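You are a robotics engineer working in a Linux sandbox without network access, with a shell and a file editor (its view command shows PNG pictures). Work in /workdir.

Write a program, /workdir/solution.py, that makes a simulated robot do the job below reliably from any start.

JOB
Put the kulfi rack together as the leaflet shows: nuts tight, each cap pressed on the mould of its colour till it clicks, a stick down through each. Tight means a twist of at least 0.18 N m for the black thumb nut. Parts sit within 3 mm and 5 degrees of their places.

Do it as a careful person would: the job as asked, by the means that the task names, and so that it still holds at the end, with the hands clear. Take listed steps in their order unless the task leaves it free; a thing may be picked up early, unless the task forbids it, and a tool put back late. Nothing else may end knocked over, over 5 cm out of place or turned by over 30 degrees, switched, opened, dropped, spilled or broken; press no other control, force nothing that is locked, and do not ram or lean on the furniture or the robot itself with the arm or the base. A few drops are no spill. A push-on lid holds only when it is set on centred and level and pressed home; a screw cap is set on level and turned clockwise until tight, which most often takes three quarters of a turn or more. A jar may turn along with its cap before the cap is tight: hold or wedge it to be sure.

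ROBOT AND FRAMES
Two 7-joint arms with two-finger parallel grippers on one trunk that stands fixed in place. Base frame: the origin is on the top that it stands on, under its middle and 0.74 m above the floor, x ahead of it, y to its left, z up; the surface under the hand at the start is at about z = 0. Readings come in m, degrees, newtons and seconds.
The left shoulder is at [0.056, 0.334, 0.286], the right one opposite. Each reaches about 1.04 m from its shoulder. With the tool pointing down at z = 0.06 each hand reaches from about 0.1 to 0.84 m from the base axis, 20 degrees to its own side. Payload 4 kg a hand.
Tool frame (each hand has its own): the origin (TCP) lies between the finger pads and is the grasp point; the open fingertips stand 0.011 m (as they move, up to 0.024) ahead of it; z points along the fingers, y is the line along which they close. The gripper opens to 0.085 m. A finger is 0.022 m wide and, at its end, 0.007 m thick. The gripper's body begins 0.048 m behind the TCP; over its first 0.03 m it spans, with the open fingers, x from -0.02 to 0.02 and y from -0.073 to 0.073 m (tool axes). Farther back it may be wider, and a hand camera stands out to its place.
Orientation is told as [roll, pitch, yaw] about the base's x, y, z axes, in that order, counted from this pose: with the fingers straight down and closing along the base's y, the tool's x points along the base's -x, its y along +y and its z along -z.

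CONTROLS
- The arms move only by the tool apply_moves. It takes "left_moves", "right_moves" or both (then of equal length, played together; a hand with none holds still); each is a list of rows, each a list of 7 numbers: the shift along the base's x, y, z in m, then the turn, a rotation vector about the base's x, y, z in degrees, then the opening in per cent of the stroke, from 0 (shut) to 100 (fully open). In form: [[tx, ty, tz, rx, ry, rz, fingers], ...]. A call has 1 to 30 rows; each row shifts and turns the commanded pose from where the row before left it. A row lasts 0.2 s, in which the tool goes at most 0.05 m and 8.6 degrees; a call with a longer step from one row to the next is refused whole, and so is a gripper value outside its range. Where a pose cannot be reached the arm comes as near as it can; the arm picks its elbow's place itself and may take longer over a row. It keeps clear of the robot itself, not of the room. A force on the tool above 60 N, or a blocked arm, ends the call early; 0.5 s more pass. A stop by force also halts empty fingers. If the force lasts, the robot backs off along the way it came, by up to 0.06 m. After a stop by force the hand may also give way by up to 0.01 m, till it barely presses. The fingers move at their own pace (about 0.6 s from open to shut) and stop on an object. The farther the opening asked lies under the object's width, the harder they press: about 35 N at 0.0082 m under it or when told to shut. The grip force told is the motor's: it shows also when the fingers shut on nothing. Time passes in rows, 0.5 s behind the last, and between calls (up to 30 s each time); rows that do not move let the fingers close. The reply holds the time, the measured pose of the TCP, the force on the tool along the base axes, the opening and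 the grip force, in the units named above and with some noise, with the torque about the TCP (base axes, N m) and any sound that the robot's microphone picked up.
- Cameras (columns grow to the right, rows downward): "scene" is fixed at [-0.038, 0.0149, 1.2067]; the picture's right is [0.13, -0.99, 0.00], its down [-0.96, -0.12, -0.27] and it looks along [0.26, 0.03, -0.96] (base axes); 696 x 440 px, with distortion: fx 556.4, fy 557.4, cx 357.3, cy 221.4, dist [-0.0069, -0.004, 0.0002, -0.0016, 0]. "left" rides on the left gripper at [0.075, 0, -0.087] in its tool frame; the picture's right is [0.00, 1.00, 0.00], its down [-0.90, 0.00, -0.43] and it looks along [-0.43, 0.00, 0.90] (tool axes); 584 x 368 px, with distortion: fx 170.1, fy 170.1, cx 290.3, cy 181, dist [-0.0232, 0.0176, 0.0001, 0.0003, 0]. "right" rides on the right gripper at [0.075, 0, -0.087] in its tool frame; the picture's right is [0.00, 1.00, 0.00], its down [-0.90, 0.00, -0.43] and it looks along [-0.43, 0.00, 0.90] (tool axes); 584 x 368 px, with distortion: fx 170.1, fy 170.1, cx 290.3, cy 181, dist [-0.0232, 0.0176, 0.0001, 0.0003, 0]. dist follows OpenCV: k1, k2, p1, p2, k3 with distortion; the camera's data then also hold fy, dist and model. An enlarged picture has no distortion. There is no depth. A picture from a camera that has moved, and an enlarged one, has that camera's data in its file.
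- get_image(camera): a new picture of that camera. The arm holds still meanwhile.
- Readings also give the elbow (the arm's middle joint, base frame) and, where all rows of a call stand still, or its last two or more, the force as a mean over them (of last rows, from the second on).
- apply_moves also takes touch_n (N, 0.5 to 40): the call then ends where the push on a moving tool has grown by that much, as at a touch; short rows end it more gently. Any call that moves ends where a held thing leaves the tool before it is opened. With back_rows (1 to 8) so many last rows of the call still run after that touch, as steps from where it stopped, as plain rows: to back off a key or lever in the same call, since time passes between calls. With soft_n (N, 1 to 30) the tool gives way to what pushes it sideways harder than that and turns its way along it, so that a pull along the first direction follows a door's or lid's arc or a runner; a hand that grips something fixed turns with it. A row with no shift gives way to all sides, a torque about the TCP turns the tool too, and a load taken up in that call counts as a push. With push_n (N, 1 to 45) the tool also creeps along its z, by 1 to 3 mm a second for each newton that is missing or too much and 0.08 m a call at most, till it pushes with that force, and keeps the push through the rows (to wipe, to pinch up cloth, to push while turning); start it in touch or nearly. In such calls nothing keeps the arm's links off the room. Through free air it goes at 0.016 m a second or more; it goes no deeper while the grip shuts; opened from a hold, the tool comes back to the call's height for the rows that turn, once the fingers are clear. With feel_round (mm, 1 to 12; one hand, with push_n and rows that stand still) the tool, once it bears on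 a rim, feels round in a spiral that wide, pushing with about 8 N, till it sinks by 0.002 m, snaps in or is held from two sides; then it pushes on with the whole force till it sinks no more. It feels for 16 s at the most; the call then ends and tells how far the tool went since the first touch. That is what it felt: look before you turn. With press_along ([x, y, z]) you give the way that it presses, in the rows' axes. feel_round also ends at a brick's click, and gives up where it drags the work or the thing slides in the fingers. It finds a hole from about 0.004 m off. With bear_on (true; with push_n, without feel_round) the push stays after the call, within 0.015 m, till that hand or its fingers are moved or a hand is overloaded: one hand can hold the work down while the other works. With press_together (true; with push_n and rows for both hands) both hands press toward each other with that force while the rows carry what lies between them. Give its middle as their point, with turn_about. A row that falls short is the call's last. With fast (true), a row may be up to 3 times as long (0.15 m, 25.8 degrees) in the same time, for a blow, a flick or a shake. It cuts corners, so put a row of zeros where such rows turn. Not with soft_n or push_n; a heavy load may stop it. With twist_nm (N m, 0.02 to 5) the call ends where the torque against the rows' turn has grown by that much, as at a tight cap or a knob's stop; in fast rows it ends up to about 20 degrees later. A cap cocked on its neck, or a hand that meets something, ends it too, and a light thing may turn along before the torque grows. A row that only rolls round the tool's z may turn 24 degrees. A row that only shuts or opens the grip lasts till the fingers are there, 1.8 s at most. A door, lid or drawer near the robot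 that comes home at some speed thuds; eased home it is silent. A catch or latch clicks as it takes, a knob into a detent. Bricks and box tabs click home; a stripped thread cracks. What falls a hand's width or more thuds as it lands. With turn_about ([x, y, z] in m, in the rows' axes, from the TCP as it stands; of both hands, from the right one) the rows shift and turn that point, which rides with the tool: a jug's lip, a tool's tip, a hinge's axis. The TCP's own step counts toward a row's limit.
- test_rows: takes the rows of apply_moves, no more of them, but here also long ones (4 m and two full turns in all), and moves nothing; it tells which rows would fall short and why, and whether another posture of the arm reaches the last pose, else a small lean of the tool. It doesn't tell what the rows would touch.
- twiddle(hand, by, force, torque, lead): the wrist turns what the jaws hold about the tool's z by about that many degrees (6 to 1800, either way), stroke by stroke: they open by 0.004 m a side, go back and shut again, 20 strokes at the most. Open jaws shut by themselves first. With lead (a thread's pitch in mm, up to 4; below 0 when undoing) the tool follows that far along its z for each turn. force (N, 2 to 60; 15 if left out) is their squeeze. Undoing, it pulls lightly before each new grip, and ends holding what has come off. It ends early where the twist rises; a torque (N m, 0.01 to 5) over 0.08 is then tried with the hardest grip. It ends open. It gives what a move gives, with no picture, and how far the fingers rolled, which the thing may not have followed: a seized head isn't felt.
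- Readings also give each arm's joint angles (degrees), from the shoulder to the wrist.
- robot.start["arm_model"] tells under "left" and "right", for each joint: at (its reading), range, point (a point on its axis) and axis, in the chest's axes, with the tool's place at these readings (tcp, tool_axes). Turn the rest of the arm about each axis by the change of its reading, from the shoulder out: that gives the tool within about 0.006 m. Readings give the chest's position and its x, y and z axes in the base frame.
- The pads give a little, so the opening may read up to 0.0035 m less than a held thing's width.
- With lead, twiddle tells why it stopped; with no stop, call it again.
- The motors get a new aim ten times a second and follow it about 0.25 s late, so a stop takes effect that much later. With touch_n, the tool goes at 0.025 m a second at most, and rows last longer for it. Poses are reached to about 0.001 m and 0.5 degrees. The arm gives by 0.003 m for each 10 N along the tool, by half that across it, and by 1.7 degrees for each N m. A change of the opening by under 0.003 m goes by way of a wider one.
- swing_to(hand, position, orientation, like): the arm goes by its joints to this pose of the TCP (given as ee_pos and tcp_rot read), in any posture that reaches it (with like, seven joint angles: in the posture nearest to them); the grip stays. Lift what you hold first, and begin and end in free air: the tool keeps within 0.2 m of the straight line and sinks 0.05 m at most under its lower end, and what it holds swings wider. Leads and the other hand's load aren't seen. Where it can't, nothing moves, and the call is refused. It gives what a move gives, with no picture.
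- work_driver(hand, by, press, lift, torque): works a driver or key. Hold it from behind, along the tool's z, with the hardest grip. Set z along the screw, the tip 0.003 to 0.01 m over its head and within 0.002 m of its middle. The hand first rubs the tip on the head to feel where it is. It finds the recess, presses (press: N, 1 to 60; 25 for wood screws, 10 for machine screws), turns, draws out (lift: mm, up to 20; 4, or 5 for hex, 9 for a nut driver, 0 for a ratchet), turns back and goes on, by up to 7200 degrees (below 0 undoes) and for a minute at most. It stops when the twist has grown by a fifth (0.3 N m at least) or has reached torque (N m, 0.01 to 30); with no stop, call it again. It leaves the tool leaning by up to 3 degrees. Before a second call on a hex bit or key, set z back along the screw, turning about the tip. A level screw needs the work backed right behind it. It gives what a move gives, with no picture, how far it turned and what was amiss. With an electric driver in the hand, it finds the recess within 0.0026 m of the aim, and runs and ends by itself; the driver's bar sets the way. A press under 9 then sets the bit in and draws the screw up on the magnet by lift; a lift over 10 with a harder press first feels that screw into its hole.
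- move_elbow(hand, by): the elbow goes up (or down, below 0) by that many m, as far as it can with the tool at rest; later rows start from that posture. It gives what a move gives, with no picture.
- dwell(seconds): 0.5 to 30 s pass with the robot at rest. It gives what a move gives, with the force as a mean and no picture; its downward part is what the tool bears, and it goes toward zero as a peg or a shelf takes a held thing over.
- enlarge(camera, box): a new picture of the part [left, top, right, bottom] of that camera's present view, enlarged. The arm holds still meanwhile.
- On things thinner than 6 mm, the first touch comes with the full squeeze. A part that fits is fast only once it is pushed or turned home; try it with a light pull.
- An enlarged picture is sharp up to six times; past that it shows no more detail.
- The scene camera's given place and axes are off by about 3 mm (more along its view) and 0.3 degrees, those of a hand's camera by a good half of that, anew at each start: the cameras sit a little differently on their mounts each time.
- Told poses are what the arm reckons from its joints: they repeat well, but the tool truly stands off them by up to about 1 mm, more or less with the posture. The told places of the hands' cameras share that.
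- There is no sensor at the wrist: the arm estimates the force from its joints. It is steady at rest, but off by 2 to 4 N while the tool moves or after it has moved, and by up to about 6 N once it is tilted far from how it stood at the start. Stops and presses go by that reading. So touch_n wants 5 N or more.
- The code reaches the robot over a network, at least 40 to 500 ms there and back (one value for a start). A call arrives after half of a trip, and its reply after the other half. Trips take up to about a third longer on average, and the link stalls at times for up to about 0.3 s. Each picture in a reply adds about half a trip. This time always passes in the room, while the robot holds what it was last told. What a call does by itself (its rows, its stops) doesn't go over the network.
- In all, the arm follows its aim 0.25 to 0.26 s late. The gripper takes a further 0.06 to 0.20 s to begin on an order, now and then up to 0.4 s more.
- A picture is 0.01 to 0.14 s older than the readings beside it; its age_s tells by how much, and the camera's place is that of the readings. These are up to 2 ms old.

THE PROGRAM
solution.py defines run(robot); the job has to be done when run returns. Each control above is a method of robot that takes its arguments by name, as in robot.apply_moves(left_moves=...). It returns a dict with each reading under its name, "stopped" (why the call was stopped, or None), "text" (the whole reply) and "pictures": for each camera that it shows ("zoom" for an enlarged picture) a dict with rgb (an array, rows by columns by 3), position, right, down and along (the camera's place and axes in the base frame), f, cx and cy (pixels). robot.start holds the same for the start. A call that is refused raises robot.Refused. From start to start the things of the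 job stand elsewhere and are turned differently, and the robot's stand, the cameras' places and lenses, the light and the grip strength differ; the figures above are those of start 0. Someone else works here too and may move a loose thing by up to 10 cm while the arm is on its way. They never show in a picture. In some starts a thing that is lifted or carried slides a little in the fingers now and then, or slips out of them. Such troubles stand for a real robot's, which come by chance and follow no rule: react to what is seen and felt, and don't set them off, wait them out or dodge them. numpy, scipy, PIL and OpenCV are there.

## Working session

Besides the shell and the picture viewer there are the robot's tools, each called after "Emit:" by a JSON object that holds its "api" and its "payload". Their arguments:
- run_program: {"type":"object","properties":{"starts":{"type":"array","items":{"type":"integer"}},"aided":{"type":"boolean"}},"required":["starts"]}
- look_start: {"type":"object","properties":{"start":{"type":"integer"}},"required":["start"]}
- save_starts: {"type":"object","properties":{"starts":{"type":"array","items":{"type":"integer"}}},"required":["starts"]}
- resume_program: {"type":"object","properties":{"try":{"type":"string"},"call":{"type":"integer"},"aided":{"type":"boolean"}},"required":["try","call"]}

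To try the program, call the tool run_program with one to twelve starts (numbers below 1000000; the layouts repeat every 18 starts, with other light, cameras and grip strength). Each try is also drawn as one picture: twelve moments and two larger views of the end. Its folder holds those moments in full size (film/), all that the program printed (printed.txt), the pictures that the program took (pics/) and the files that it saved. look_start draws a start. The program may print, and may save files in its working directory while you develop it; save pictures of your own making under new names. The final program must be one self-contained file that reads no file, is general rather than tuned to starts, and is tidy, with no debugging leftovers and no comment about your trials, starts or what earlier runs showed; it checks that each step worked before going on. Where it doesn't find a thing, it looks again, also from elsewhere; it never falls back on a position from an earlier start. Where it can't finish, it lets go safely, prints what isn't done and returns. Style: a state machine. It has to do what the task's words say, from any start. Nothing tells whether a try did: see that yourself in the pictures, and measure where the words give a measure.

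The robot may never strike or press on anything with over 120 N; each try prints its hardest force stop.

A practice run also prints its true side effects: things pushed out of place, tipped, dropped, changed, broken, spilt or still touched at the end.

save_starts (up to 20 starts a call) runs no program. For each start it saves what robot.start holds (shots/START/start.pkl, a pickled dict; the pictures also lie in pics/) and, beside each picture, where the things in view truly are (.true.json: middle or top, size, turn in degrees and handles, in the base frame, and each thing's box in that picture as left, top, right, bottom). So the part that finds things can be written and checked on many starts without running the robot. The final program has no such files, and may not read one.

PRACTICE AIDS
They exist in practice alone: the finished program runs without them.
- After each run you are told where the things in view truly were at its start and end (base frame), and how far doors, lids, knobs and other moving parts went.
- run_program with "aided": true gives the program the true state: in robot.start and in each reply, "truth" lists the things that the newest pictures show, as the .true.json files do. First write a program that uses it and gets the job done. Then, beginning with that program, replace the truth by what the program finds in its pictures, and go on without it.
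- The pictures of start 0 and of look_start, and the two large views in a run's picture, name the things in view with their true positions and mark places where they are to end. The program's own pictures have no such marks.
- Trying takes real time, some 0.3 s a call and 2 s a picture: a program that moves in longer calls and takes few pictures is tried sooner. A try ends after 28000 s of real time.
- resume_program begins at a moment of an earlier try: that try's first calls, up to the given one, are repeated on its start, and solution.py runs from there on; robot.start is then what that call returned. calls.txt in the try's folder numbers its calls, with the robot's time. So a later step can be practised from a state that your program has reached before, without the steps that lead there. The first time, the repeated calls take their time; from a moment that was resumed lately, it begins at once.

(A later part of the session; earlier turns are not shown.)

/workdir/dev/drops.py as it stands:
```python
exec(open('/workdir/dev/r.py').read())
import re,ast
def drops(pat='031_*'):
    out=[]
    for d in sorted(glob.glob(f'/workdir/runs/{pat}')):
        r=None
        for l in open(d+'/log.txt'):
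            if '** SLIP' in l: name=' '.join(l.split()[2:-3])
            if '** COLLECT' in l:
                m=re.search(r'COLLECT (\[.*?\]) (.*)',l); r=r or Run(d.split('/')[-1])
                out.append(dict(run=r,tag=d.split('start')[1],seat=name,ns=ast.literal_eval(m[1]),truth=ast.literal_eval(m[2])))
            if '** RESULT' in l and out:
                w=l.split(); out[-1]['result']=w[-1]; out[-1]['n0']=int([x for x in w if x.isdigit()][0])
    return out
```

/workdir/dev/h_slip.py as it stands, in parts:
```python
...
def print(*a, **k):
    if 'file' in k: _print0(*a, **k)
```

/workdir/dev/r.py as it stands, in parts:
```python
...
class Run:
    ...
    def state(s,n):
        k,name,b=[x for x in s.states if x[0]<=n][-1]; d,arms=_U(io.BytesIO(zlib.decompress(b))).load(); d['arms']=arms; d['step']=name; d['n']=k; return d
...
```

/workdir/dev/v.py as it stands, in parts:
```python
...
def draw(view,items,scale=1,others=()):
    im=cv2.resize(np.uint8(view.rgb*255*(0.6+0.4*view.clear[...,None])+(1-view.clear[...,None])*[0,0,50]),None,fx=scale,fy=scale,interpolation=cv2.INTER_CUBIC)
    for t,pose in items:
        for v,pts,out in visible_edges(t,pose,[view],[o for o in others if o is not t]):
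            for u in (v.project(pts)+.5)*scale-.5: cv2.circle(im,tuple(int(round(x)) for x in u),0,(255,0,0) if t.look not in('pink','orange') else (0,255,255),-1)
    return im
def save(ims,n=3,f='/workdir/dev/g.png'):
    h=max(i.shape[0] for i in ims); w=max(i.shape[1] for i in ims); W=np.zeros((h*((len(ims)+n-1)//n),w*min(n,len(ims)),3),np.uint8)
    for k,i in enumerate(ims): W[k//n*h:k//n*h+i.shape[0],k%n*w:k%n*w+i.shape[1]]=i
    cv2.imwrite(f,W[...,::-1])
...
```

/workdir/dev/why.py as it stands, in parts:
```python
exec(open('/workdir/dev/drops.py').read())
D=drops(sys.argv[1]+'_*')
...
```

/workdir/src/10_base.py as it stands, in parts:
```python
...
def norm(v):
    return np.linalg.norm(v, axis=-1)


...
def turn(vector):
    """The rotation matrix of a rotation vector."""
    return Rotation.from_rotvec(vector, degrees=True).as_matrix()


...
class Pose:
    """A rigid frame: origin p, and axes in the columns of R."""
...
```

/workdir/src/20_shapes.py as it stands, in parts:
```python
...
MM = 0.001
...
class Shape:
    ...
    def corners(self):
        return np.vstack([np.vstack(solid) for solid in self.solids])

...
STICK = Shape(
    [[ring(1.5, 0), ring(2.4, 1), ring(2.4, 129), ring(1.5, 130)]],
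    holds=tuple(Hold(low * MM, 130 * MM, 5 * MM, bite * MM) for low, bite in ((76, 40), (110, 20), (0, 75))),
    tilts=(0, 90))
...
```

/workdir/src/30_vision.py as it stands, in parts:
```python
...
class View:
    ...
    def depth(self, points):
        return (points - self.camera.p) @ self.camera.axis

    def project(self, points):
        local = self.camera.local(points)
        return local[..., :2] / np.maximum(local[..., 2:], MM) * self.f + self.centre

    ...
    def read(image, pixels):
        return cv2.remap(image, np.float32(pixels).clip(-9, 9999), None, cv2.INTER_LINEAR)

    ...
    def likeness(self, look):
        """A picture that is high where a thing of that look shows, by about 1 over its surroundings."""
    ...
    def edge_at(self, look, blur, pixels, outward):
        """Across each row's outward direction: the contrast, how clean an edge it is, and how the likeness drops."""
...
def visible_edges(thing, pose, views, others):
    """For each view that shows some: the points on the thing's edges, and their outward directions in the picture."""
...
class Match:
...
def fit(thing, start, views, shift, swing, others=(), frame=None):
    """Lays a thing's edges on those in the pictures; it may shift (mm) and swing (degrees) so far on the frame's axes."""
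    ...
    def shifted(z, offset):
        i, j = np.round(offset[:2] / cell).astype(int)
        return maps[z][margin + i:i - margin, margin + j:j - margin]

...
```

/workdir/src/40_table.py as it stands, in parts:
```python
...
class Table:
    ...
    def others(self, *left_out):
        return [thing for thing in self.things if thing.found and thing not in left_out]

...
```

```bash
cd /workdir && cat >> src/30_vision.py <<'E'


def attitudes(shape):
    """Evenly spread ways in which a part may have come to lie."""
    step = min(25, np.degrees(6 * MM / shape.radius))
    if shape.period:
        return [turn(Z * yaw) @ turn(Y * tilt) for yaw, tilt in product(np.arange(0, 180, step), range(-20, 21, 10))]
    return [turn(Z * yaw) @ turn(Y * tilt) for tilt in np.arange(0, 91 if shape is STICK else 181, 15)
            for yaw in np.linspace(0, 360, 1 + int(360 * np.sin(np.radians(tilt)) / step), endpoint=False)]


def hunt(thing, near, views, others):
    """The best match of a part that lies anyhow near a point, from views that were taken some way apart."""
    shape, across = thing.shape, np.arange(-0.07, 0.07, 2.5 * MM)
    grid = np.stack(np.meshgrid(near[0] + across, near[1] + across, np.arange(3, 150, 6) * MM), axis=-1)
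    grid, salience = grid.reshape(len(across), -1, 3), 0
    for view in views:
        size = 0.3 * np.ptp(shape.corners[:, 1]) * view.f / view.depth(near)
        fine, coarse = (cv2.GaussianBlur(view.likeness(thing.look), (0, 0), sigma) for sigma in (size, 3 * size))
        salience += view.read((fine - coarse).clip(0, 0.3) * view.clear, view.project(grid))
    places = grid.reshape(-1, 3)[np.argsort(-salience.ravel())[:1200]]
    centre, trials = places.mean(axis=0), []
    for R in attitudes(shape):
        pose, scores = Pose(centre - R @ shape.middle, R), np.zeros(len(places))
        for view, points, outward in visible_edges(thing, pose, views, ()):
            points, outward = (values[::1 + len(values) // 30] for values in (points, outward))
            pixels = view.project(points[:, None] + (places - centre))
            _, clean, drop = view.edge_at(thing.look, MM * view.f / view.depth(centre), pixels, outward)
            scores += (clean * (0.3 + 0.7 * drop)).mean(axis=0)
        trials.append(Match(pose.shifted(places[scores.argmax()] - centre), scores.max()))
    for count, shift, swing in ((10, 4, 10), (3, 2, 5)):
        starts = [trial.pose for trial in sorted(trials, key=lambda trial: -trial.support)[:count]]
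        trials = [fit(thing, start, views, (shift, shift, 2 * shift), (swing,) * 3, others) for start in starts]
    return max(trials, key=lambda trial: trial.support)
E
cat > dev/t8.py <<'E'
exec(open('/workdir/dev/drops.py').read())
D=drops(); ims=[]; rng=np.random.default_rng(0)
for i,d in enumerate(D):
    if not d['ns'] or not any(a in d['seat'].split()[:2] or a==str(i) for a in sys.argv[1:]): continue
    r=d['run']; t=d['truth']; st=r.state(d['ns'][-1]); part=st['move'].part; tb=st['table']; V=[r.view(n) for n in d['ns']]
    near=np.r_[np.array(t['centre'][:2])+rng.normal(0,.012,2),.02]; t0=time.time(); m=hunt(part,near,V,tb.others(part))
    e=(m.pose(part.shape.middle)-t['centre'])*1e3; dt=m.pose.tilt-t['tilt']
    if part.shape is STICK: dt=abs(90-t['tilt'])-abs(90-m.pose.tilt)
    bad=norm(e)>6 or abs(dt)>8
    print(f"{i}:{d['seat'][:8]} v{len(V)} t{t['tilt']} s{m.support:.2f} e{np.round(e).astype(int).tolist()} dt{dt:.0f} {time.time()-t0:.0f}s"+' BAD'*bad,flush=True)
    if bad: ims+=[cv2.putText(cv2.resize(draw(v,[(part,m.pose)],1,tb.others(part)),(320,320)),str(i),(3,15),0,.6,(255,255,0)) for v in V]
if ims: save(ims,6,f'/workdir/dev/g_{sys.argv[1]}.png')
E
(OMP_NUM_THREADS=1 python dev/t8.py cap nut > /tmp/a.txt 2>&1 & OMP_NUM_THREADS=1 python dev/t8.py mould stick > /tmp/b.txt 2>&1; wait; paste /tmp/a.txt /tmp/b.txt)
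```

```text
Traceback (most recent call last):	Traceback (most recent call last):
  File "/workdir/dev/t8.py", line 10, in <module>	  File "/workdir/dev/t8.py", line 10, in <module>
    print(f"{i}:{d['seat'][:8]} v{len(V)} t{t['tilt']} s{m.support:.2f} e{np.round(e).astype(int).tolist()} dt{dt:.0f} {time.time()-t0:.0f}s"+' BAD'*bad,flush=True)	    print(f"{i}:{d['seat'][:8]} v{len(V)} t{t['tilt']} s{m.support:.2f} e{np.round(e).astype(int).tolist()} dt{dt:.0f} {time.time()-t0:.0f}s"+' BAD'*bad,flush=True)
TypeError: can't multiply sequence by non-int of type 'numpy.bool'	TypeError: can't multiply sequence by non-int of type 'numpy.bool'
```

```bash
cd /workdir && sed -i "s/' BAD'\*bad/' BAD'*int(bad)/" dev/t8.py && (OMP_NUM_THREADS=1 python dev/t8.py cap nut > /tmp/a.txt 2>&1 & OMP_NUM_THREADS=1 python dev/t8.py mould stick > /tmp/b.txt 2>&1; wait; paste /tmp/a.txt /tmp/b.txt)
```

```text
0:first nu v3 t0 s0.45 e[-1, -2, 1] dt15 4s BAD	2:pink mou v3 t75 s0.70 e[1, 0, -1] dt-1 11s
1:second n v3 t0 s0.50 e[2, -2, 4] dt13 4s BAD	3:green mo v3 t82 s0.61 e[0, 0, -1] dt-1 10s
5:pink cap v1 t15 s0.85 e[-2, 2, -11] dt150 3s BAD	4:blue mou v3 t82 s0.67 e[0, 0, -1] dt-1 11s
6:green ca v3 t180 s0.66 e[0, 0, 1] dt-1 8s	9:stick fo v3 t90 s0.45 e[1, -3, -7] dt-15 9s BAD
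7:orange c v3 t0 s0.69 e[2, 0, 1] dt3 8s	10:stick fo v3 t90 s0.34 e[0, 0, -9] dt-14 9s BAD
8:blue cap v3 t5 s0.67 e[1, 2, -13] dt169 8s BAD	13:pink mou v3 t82 s0.75 e[0, 0, 0] dt-1 11s
11:first nu v3 t90 s0.35 e[0, -2, 2] dt-1 4s	15:blue mou v3 t82 s0.61 e[-1, -1, 0] dt-1 11s
12:second n v3 t90 s0.30 e[0, -2, 0] dt32 3s BAD	25:pink mou v3 t96 s0.76 e[0, 0, 0] dt-0 10s
16:pink cap v3 t180 s0.67 e[1, -3, 15] dt-162 8s BAD	26:green mo v3 t69 s0.58 e[0, 0, -1] dt-0 10s
17:green ca v3 t144 s0.75 e[-1, -1, -1] dt1 8s	30:stick fo v3 t2 s0.66 e[0, -1, 6] dt-0 9s BAD
23:first nu v3 t180 s0.50 e[1, -1, 3] dt-1 4s	32:green mo v2 t0 s0.50 e[1, 1, -8] dt0 6s BAD
24:second n v3 t0 s0.42 e[0, 0, 3] dt13 3s BAD	33:orange m v3 t78 s0.62 e[0, 0, 0] dt-0 8s
28:green ca v3 t180 s0.77 e[1, -1, 15] dt-180 7s BAD	34:blue mou v3 t0 s0.50 e[1, 0, -1] dt0 8s
29:orange c v3 t0 s0.69 e[0, -1, 1] dt1 8s	37:stick fo v3 t90 s0.62 e[1, 1, -1] dt-0 7s
31:first nu v3 t90 s0.00 e[-3, 5, 6] dt45 3s BAD	38:stick fo v3 t3 s0.48 e[2, -41, 18] dt-2 8s BAD
35:pink cap v3 t0 s0.65 e[0, -1, 1] dt3 7s	41:pink mou v3 t82 s0.66 e[0, 0, -1] dt-1 10s
36:green ca v3 t0 s0.71 e[0, 0, -12] dt178 6s BAD	42:green mo v3 t0 s0.66 e[1, 0, 0] dt0 10s
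39:first nu v3 t90 s0.30 e[3, 7, 2] dt-76 4s BAD	43:blue mou v3 t82 s0.63 e[0, -1, -2] dt-0 10s
40:second n v3 t90 s0.31 e[-1, 1, -5] dt-44 3s BAD	48:stick fo v3 t96 s0.77 e[1, 0, -2] dt0 6s
44:pink cap v3 t151 s0.68 e[1, -6, 10] dt-124 6s BAD	51:pink mou v3 t82 s0.64 e[1, -1, -1] dt-1 9s
45:green ca v3 t12 s0.71 e[4, -1, -13] dt157 7s BAD	52:green mo v3 t82 s0.63 e[1, -2, -1] dt-1 10s
47:blue cap v3 t2 s0.71 e[2, 0, 1] dt3 7s	53:blue mou v3 t40 s0.27 e[9, -9, 42] dt124 9s BAD
49:first nu v3 t180 s0.48 e[1, 0, 1] dt-166 3s BAD	57:stick fo v3 t14 s0.62 e[-4, 9, 1] dt5 7s BAD
50:second n v1 t180 s0.57 e[1, -1, -1] dt-172 1s BAD	60:pink mou v3 t74 s0.60 e[0, 0, -1] dt-1 9s
54:pink cap v3 t120 s0.74 e[-1, 0, 2] dt-0 7s	61:green mo v3 t82 s0.58 e[0, 0, -1] dt-0 6s
55:green ca v3 t0 s0.59 e[-1, -2, -2] dt10 5s BAD	62:blue mou v3 t39 s0.65 e[0, 1, 0] dt0 8s
56:orange c v2 t0 s0.75 e[2, -2, -12] dt179 3s BAD	65:stick fo v3 t2 s0.71 e[-1, 0, -2] dt-0 8s
59:second n v3 t90 s0.40 e[-1, 2, -6] dt1 3s	66:stick fo v3 t86 s0.69 e[2, 3, -5] dt1 7s
63:green ca v3 t180 s0.60 e[-1, 3, 3] dt-18 7s BAD	69:pink mou v3 t82 s0.71 e[0, -1, -2] dt-0 7s
64:orange c v3 t0 s0.72 e[0, 1, 2] dt0 6s	70:green mo v3 t82 s0.61 e[0, 1, -2] dt-0 6s
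67:first nu v3 t180 s0.46 e[0, 0, 6] dt-13 3s BAD	71:blue mou v3 t168 s0.68 e[-1, 0, 0] dt0 6s
68:second n v3 t0 s0.50 e[1, -1, 8] dt179 4s BAD	75:stick fo v3 t90 s0.50 e[0, 2, 5] dt-1 5s
72:pink cap v3 t144 s0.75 e[0, -1, 1] dt0 7s	76:stick fo v3 t65 s0.74 e[0, 4, 5] dt-1 5s
73:green ca v3 t0 s0.62 e[1, -2, 0] dt11 7s BAD	
74:orange c v3 t0 s0.70 e[0, -1, 2] dt1 7s	
```

```bash
cd /workdir && cat > /tmp/a.py <<'E'
exec(open('/workdir/dev/drops.py').read())
D=drops(); ims=[]
for i,k in [(6,0),(28,1),(7,0),(64,1),(72,1),(63,0),(11,1),(12,1),(39,1),(40,0),(59,0),(59,1),(0,0),(68,1),(24,0),(23,0),(49,1),(67,2)]:
    d=D[i]; v=d['run'].view(d['ns'][k]); c=np.array(d['truth']['centre']); u=v.project(c); h=(.034 if 'cap' in d['seat'] else .02)*v.f/v.depth(c)
    M=np.array([[h/130,0,u[0]-h],[0,h/130,u[1]-h]]); im=cv2.warpAffine(v.rgb,M,(260,260),flags=cv2.INTER_CUBIC|cv2.WARP_INVERSE_MAP).clip(0,1)
    ims.append(cv2.putText(np.uint8(im**(1 if 'cap' in d['seat'] else .65)*255),str(i),(3,15),0,.5,(255,255,0)))
save(ims,6)
E
OMP_NUM_THREADS=1 python /tmp/a.py
```

```text
(no output)
```

View /workdir/dev/g.png

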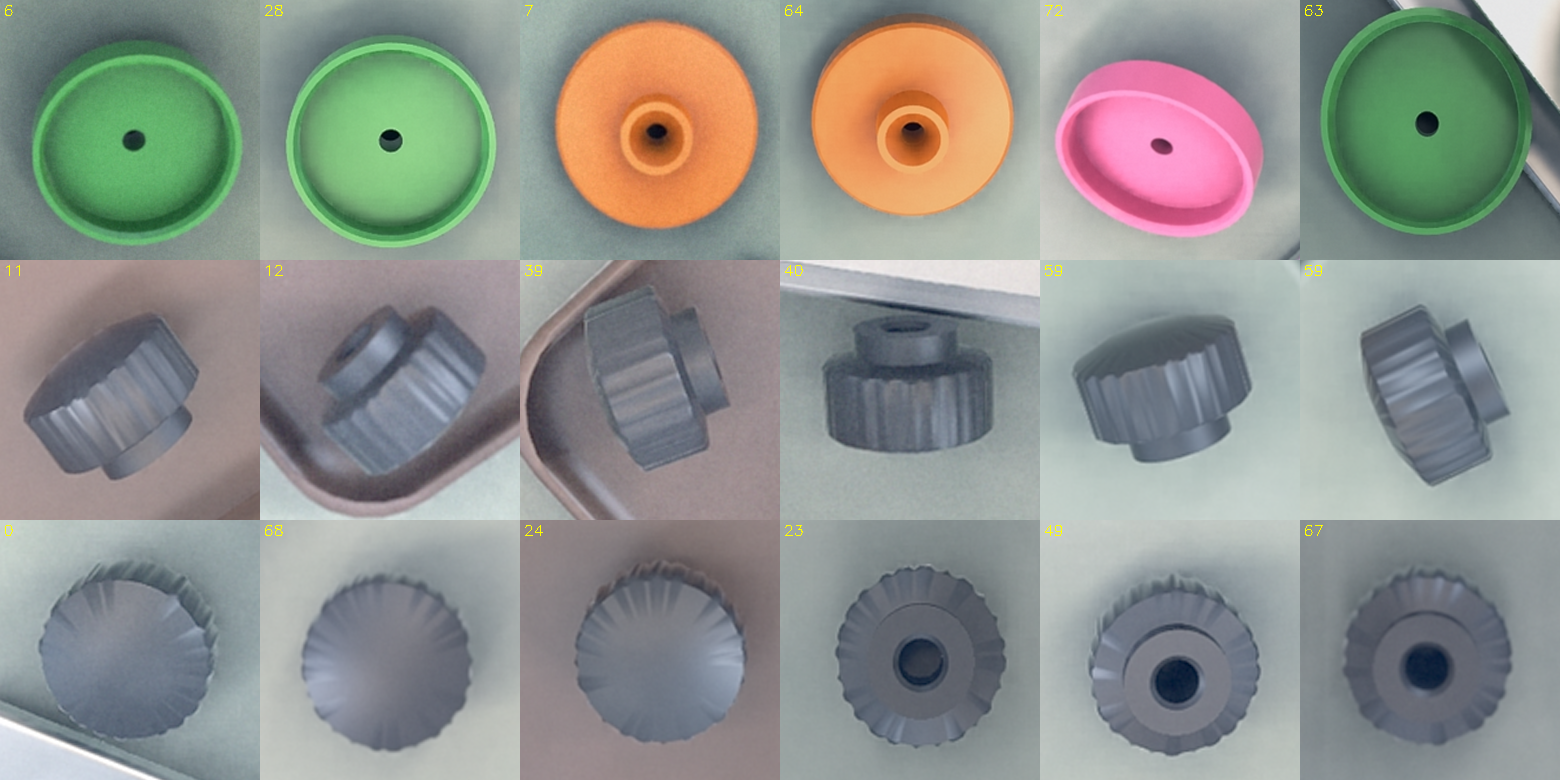

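```bash
cd /workdir && wc -l src/*.py && cat dev/build.sh
```

```text
  102 src/10_base.py
  176 src/20_shapes.py
  111 src/25_body.py
  304 src/30_vision.py
  167 src/40_table.py
  143 src/50_space.py
  149 src/55_plan.py
  160 src/60_arm.py
  455 src/70_job.py
 1767 total
#!/bin/bash
# dev/build.sh            -> final program
# dev/build.sh dev [hook] -> with the logging wrapper and an optional hook file
cd /workdir
if [ -z "$1" ]; then cat src/*.py > solution.py; else shift; cat src/*.py dev/devmain.py "$@" > solution.py; fi
python -m py_compile solution.py && wc -l solution.py
```

```bash
cd /workdir && cat src/10_base.py src/20_shapes.py src/25_body.py
```

```text
"""Puts the kulfi rack together: guide, thumb nuts, moulds, caps and sticks, in the leaflet's order.

Lengths are in metres and angles in degrees. Every part's frame has its origin in the middle of its
foot and z along its axis; the rack's x runs along its row of moulds.
"""
from contextlib import suppress
from copy import copy
from dataclasses import dataclass, field, replace
from enum import Enum, auto
from functools import cached_property, lru_cache
from itertools import product

import cv2
import numpy as np
from scipy.spatial import ConvexHull, KDTree
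from scipy.spatial.transform import Rotation

# ---------------------------------------------------------------------------------------------- frames

X, Y, Z = np.eye(3)


def norm(v):
    return np.linalg.norm(v, axis=-1)


def unit(v):
    return v / np.maximum(norm(v), 1e-12)[..., None]


def turn(vector):
    """The rotation matrix of a rotation vector."""
    return Rotation.from_rotvec(vector, degrees=True).as_matrix()


def turn_vector(matrix):
    return Rotation.from_matrix(matrix).as_rotvec(degrees=True)


def angle_between(a, b):
    return np.degrees(np.arctan2(norm(np.cross(a, b)), np.dot(a, b)))


def turn_onto(a, b):
    """The least rotation that takes direction a to direction b."""
    axis = np.cross(a, b)
    return turn((unit(axis) if norm(axis) > 1e-9 else X) * angle_between(a, b))


def heading(v):
    return np.degrees(np.arctan2(v[1], v[0]))


def wrap(angle, period=360):
    return (angle + period / 2) % period - period / 2


class Pose:
    """A rigid frame: origin p, and axes in the columns of R."""

    def __init__(self, p=(0, 0, 0), R=np.eye(3)):
        self.p, self.R = np.array(p, float), np.array(R, float)

    def __matmul__(self, other):
        return Pose(self.p + self.R @ other.p, self.R @ other.R)

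    def __call__(self, points):
        return np.asarray(points) @ self.R.T + self.p

    def local(self, points):
        return (np.asarray(points) - self.p) @ self.R

    def shifted(self, by):
        return Pose(self.p + by, self.R)

    def at_height(self, z):
        return Pose([self.p[0], self.p[1], z], self.R)

    @property
    def inverse(self):
        return Pose(-self.p @ self.R, self.R.T)

    @property
    def axis(self):
        return self.R[:, 2]

    @property
    def tilt(self):
        return angle_between(self.axis, Z)

    @property
    def yaw(self):
        return np.degrees(np.arctan2(-self.R[0, 1], self.R[1, 1]))


def flat(x, y, z=0.0, yaw=0.0):
    return Pose([x, y, z], turn(Z * yaw))


def hand_axes(yaw, lean=0.0):
    """Tool axes for fingers pointing down, leaning about their closing line; above 0 the camera is on top."""
    return turn(Z * yaw) @ turn(Y * (180 + lean))


# ---------------------------------------------------------------------------------------------- shapes

MM = 0.001
COLOURS = ("pink", "green", "orange", "blue")


def ring(radius, z, x=0.0):
    """A level circle, anticlockwise from above; like all outlines it is given in millimetres."""
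    a = np.linspace(0, 2 * np.pi, 48, endpoint=False)
    return np.c_[x + radius * np.cos(a), radius * np.sin(a), np.full(len(a), z)] * MM


def oblong(half_x, half_y, z, x=0.0, y=0.0, corner=0.0):
    arcs = ring(corner, z)[::4 if corner else 12]
    signs = np.repeat([(1, 1, 0), (-1, 1, 0), (-1, -1, 0), (1, -1, 0)], len(arcs) // 4, axis=0)
    return arcs + (signs * (half_x, half_y, 0) + (x, y, 0)) * MM


def block(half_x, half_y, bottom, top, **place):
    return [oblong(half_x, half_y, z, **place) for z in (bottom, top)]


def dashes(loop, spacing):
    """Evenly spread short pieces of a closed line, each as its two ends."""
    closed = np.vstack([loop, loop[:1]])
    run = np.r_[0, np.cumsum(norm(np.diff(closed, axis=0)))]
    count = max(8, int(run[-1] / spacing))
    at = (np.arange(count)[:, None] + (0.3, 0.7)) * run[-1] / count
    return np.stack([np.interp(at, run, closed[:, k]) for k in range(3)], axis=-1)


@dataclass(frozen=True)
class Hold:
    """A stretch of a part's axis that the fingers may close on."""
    low: float
    high: float
    width: float
    bite: float        # how far below its top the fingertips go
    lean: float = 180  # how far the hand may lean from the axis
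    aside: float = 0   # how far from the axis, along the part's x


@dataclass(eq=False)
class Shape:
    """Convex solids, each a stack of level outlines, and the edges that a camera can find on them."""
    solids: list
    lines: list = field(default_factory=list)  # edges on its upper faces
    grain: float = 2 * MM                      # the size of the details that a search goes by
    period: int = 0                            # the turn about z after which it looks the same; 0 if round
    holds: tuple = ()
    tilts: tuple = (0,)                        # the tilts at which it can rest

    @cached_property
    def corners(self):
        return np.vstack([np.vstack(solid) for solid in self.solids])

    @cached_property
    def middle(self):
        return Z * self.corners[:, 2].max() / 2

    @cached_property
    def radius(self):
        return norm(self.corners - self.middle).max()

    @cached_property
    def faces(self):
        hulls = [ConvexHull(np.vstack([loop[::max(1, len(loop) // 16)] for loop in solid])) for solid in self.solids]
        return [np.unique(hull.equations.round(6), axis=0) for hull in hulls]

    @cached_property
    def marks(self):
        return np.vstack([np.zeros((0, 2, 3))] + [dashes(line, self.grain) for line in self.lines])

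    @cached_property
    def skin(self):
        """Points all over its sides, for keeping clear of it."""
        loops = list(self.lines)
        for solid in self.solids:
            for lower, upper in zip(solid, solid[1:]):
                loops += list(np.linspace(lower, upper, 2 + int(norm(upper - lower).max() / (4 * self.grain))))
        return np.vstack([dashes(loop, 2 * self.grain).mean(axis=1) for loop in loops])

    def resting(self, x, y, floor, yaw=0.0, tilt=0.0):
        """Its pose with its middle over x, y and its lowest point on the floor."""
        R = turn(Z * yaw) @ turn(Y * tilt)
        return Pose([x, y, 0] - R @ self.middle, R).at_height(floor - (self.corners @ R[2]).min())


POSTS = (-125, 125)
SOCKETS = (-87, -29, 29, 87)
TRAY_FLOOR = 4 * MM
STICK_HOLES = [Pose([x * MM, 12 * MM, TRAY_FLOOR]) for x in (-110, -70, -30, 10)]  # in the brown tray's block

BASE = Shape(
    [block(140, 42, 0, 8)]
    + [[ring(r, low, x), ring(r, high, x)] for x in POSTS for r, low, high in ((6, 8, 49), (3, 49, 62.5))],
    [oblong(138.6, 40.5, 8)] + [line for x in SOCKETS for line in (ring(15.1, 8, x), ring(17.4, 12, x)[::-1])]
    + [ring(r, z, x) for x in POSTS for r, z in ((6, 49), (2, 62.5))],
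    grain=3 * MM, period=180)
GUIDE = Shape(
    [block(137, 28, 0, 4)],
    [oblong(137, 28, 4)] + [ring(20.55, 4, x)[::-1] for x in SOCKETS] + [ring(3.65, 4, x)[::-1] for x in POSTS],
    grain=3 * MM, period=180, holds=tuple(Hold(0, 4 * MM, 56 * MM, 8 * MM, 35, x * MM) for x in (0, -22, 22)))
NUT = Shape(
    [[ring(12.6, 6), ring(12.6, 17), ring(11.6, 18)], [ring(7, 0), ring(7, 6)]],
    holds=(Hold(6 * MM, 18 * MM, 25.5 * MM, 10 * MM),), tilts=(0, 90, 180))
MOULD = Shape(
    [[ring(14.2, 0), ring(22.1, 60)], [ring(22.8, 60), ring(22.8, 69.5), ring(22.3, 70)]], [ring(20.8, 70)[::-1]],
    holds=(Hold(60 * MM, 70 * MM, 45.5 * MM, 16 * MM),), tilts=(0, 82, 180))
CAP = Shape(
    [[ring(26.3, 0), ring(26.3, 10.5), ring(24.8, 12)], [ring(9, 12), ring(9, 24)]],
    holds=(Hold(12 * MM, 24 * MM, 18 * MM, 10 * MM, 45), Hold(0, 12 * MM, 53 * MM, 10 * MM)),
    tilts=(0, 90, 143, 180))
STICK = Shape(
    [[ring(1.5, 0), ring(2.4, 1), ring(2.4, 129), ring(1.5, 130)]],
    holds=tuple(Hold(low * MM, 130 * MM, 5 * MM, bite * MM) for low, bite in ((76, 40), (110, 20), (0, 75))),
    tilts=(0, 90))
RACK = Shape(
    BASE.solids + [block(137, 28, 49, 53)], BASE.lines + [line + Z * 49 * MM for line in GUIDE.lines],
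    grain=3 * MM, period=180)
BLACK_TRAY = Shape(
    [block(140, 95, 0, 3)], [oblong(125, 79, 12, corner=20)], grain=3 * MM, period=180)
BROWN_TRAY = Shape(
    [block(145, 95, 0, 3), block(78, 14, 4, 34, x=-50, y=13)] + [block(4, 26, 4, 19, x=x, y=-64) for x in (-58, 58)],
    [oblong(130, 79, 12, corner=20), oblong(78, 14, 34, x=-50, y=13)[::-1]], grain=3 * MM, period=360)
LEAFLET = Shape(
    [[oblong(210, 96, 0), oblong(210, 1, 265, y=90)]],
    [np.vstack([oblong(210, 1, 265, y=90)[[3, 2]], oblong(210, 96, 0)[[2, 3]]])], grain=6 * MM, period=360)
MOUNTS = Shape(  # the camera's mast with its foot, and the arms' columns with their shoulders
    [[ring(48, 0), ring(48, 70)], block(86, 30, 70, 105, x=-14), [ring(22, 105, 10), ring(60, 700, -40)]]
    + [[ring(r, z, 60) + Y * y for z in heights]
       for y in (-0.332, 0.332) for r, heights in ((50, (0, 700)), (62, (210, 350)))], grain=4 * MM)


@dataclass(eq=False)
class Thing:
    shape: Shape
    look: str
    pose: Pose = None   # where it was last seen
    found: bool = False  # whether it is believed to be there still

    @property
    def middle(self):
        return self.pose(self.shape.middle)

    def spans(self, point):
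        """Whether a point lies over it or under it."""
        return bool(self.pose and np.all(np.abs(self.pose.local(point)[:2]) < self.shape.corners.max(axis=0)[:2]))


@dataclass(eq=False)
class Seat:
    """A part's place in the rack."""
    name: str
    shape: Shape
    look: str
    place: Pose
    entry: float        # how far above its place the hand has the part when it can first touch the rack
    on: "Seat" = None   # the seat from whose part the place is measured, if not from the rack
    part: Thing = None  # the part that has been found to sit here


def leaflet_seats():
    """The seats in the order of the leaflet's steps."""
    def at(x, z):
        return Pose([x * MM, 0, z * MM])

    guide = Seat("guide", GUIDE, "bright", at(0, 49), 14 * MM)
    nuts = [Seat(f"{end} nut", NUT, "black", at(x, 53), 10 * MM) for end, x in zip(("first", "second"), POSTS)]
    row = list(zip(COLOURS, SOCKETS))
    moulds = [Seat(f"{colour} mould", MOULD, colour, at(x, 8), 45 * MM) for colour, x in row]
    caps = [Seat(f"{colour} cap", CAP, colour, at(x, 70), 8 * MM) for colour, x in row]
    sticks = [Seat(f"stick for the {cap.name}", STICK, "bamboo", at(0, -58), 105 * MM, cap) for cap in caps]
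    return [guide] + nuts + moulds + caps + sticks


# ------------------------------------------------------------------------------------- the robot's body

SIDES = {"left": 1, "right": -1}
STROKE = 0.085
PAD_MIDDLE = 9 * MM  # how far behind the fingertips a part's axis is held
UPPER_ARM, FOREARM, HAND_LENGTH = 0.4208, 0.3143, 0.3095
EYE = Pose([0.075, 0, -0.087], turn(Y * -25.4) @ turn(Z * 90))


def shoulder(side):
    return np.array([0.06, 0.332 * SIDES[side], 0.286])


def arm_links(side, tool):
    """Shoulder, elbow and wrist for a tool pose, with the elbow as high as it goes."""
    span = tool(-Z * HAND_LENGTH) - shoulder(side)
    along = (UPPER_ARM ** 2 - FOREARM ** 2 + span @ span) / (2 * norm(span))
    rise = unit(Z * (span @ span) - span * span[2]) * np.sqrt(max(0, UPPER_ARM ** 2 - along ** 2))
    return shoulder(side) + np.array([0 * span, unit(span) * along + rise, span])


def joint_angles(side, tool):
    upper_arm, forearm = np.diff(arm_links(side, tool), axis=0)
    bearing = heading(upper_arm + forearm)
    plane = turn(Z * bearing)
    first, second = (heading([link[2], link @ plane[:, 0]]) for link in (upper_arm, forearm))
    hand = (plane @ turn(Y * second)).T @ tool.R
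    swivel, roll = heading(hand[:, 2]), -heading(hand[2])
    sign = SIDES[side]
    return np.array([-sign * bearing, first, 0, second - first, sign * swivel, angle_between(hand[2], Z), sign * roll])


WRIST_X, WRIST_Y, HEIGHT, ROLL = range(4)


def stance_of(side, tool):
    """A tool pose as the arm takes it: the wrist's x and y, the tool's height, and its roll and tilt on the arm."""
    wrist = tool(-Z * HAND_LENGTH)
    R = turn(-Z * heading(wrist - shoulder(side))) @ tool.R
    tilt = turn_onto(-Z, R[:, 2])
    return np.r_[wrist[:2], tool.p[2], Pose(R=tilt.T @ R).yaw % 360, turn_vector(tilt)]


def pose_of(side, stance):
    R = turn(Z * heading(stance[:3] - shoulder(side))) @ turn(stance[4:]) @ hand_axes(stance[ROLL])
    return Pose(stance[:3] + R[:, 2] * HAND_LENGTH, R).at_height(stance[HEIGHT])


def rest_pose(side):
    return pose_of(side, np.array([0.22, 0.68 * SIDES[side], 0.23, 180, 0, 0, 0]))


def tucked_pose(side, tool):
    """The upright pose near the shoulder to which the hand can draw back from a pose."""
    stance, sign = stance_of(side, tool), SIDES[side]
    bearing = sign * max(-50, sign * heading(stance[:3] - shoulder(side)))
    x, y, _ = shoulder(side) + turn(Z * bearing) @ X * 0.28
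    return pose_of(side, np.array([x, y, 0.215, stance[ROLL], 0, 0, 0]))


def fingertip(width):
    """How far the fingertips stand ahead of the TCP at an opening."""
    link = 0.05715
    return np.sqrt(link ** 2 - (width / 2 - 0.0055) ** 2) - 0.0326


def hand_boxes(width):
    """The hand as boxes in the tool frame: their lower and upper corners, and a padding round each."""
    gap, tip = width / 2 / MM, fingertip(width) / MM
    finger = [((-8, gap, tip - 38), (8, gap + 7.5, tip)),
              ((-11, gap, tip - 38), (11, gap + 7.5, tip - 3)),
              ((-11, gap, tip - 45), (11, gap + 15, tip - 15)),
              ((-20, gap, tip - 60), (20, gap + 32, tip - 36)),
              ((-20, min(gap, 25), -85), (20, max(68.5, gap + 31), tip - 55))]
    other_finger = [((x0, -y1, z0), (x1, -y0, z1)) for (x0, y0, z0), (x1, y1, z1) in finger]
    palm = ((-20, -40, -78), (20, 40, -42))
    fittings = [((-55, -20, -116), (104, 20, -74)), ((0, -45, -155), (85, 45, -132))]
    wrist = ((0, 0, -310), (0, 0, -115))
    boxes = np.array(finger + other_finger + [palm] + fittings + [wrist]) * MM
    return boxes[:, 0], boxes[:, 1], np.r_[np.zeros(len(boxes) - 1), 45 * MM]


@lru_cache
def pads(width):
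    """The finger pads as a shape in the tool frame."""
    gap, tip = width / 2 / MM, fingertip(width) / MM
    profile = [(11, 14)] + [(6 + 5 * np.cos(a), 5 - 5 * np.sin(a)) for a in np.linspace(0, np.pi / 2, 7)]
    return Shape([[oblong(half, 3.27, tip - back, y=side * (gap + 3.27)) for half, back in profile] for side in (-1, 1)],
                 grain=MM)


def tool_pose(readings, side):
    R = Rotation.from_euler("xyz", readings[side + "_tcp_rot"], degrees=True).as_matrix()
    return Pose(readings[side + "_ee_pos"], R @ hand_axes(0))


def robot_solids(readings, camera):
    """Clouds of points whose hulls cover what the robot hides from one of its cameras."""
    ball = unit(np.array([step for step in product((-1, 0, 1), repeat=3) if any(step)], float)) * 0.052
    for side in SIDES:
        tool = tool_pose(readings, side)
        joints = [shoulder(side) * (1, 1, 0.15), shoulder(side), readings[side + "_elbow"], tool(-Z * HAND_LENGTH)]
        if side != camera:
            joints.append(tool(-Z * 0.115))
        for start, end in zip(joints, joints[1:]):
            yield (np.linspace(start, end, 12)[:, None] + ball).reshape(-1, 3)
        for low, high, _ in zip(*hand_boxes(readings[side + "_width"])):
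            if side != camera or low[2] > EYE.p[2]:
                yield tool(list(product(*zip(low - MM, high + MM))))
```

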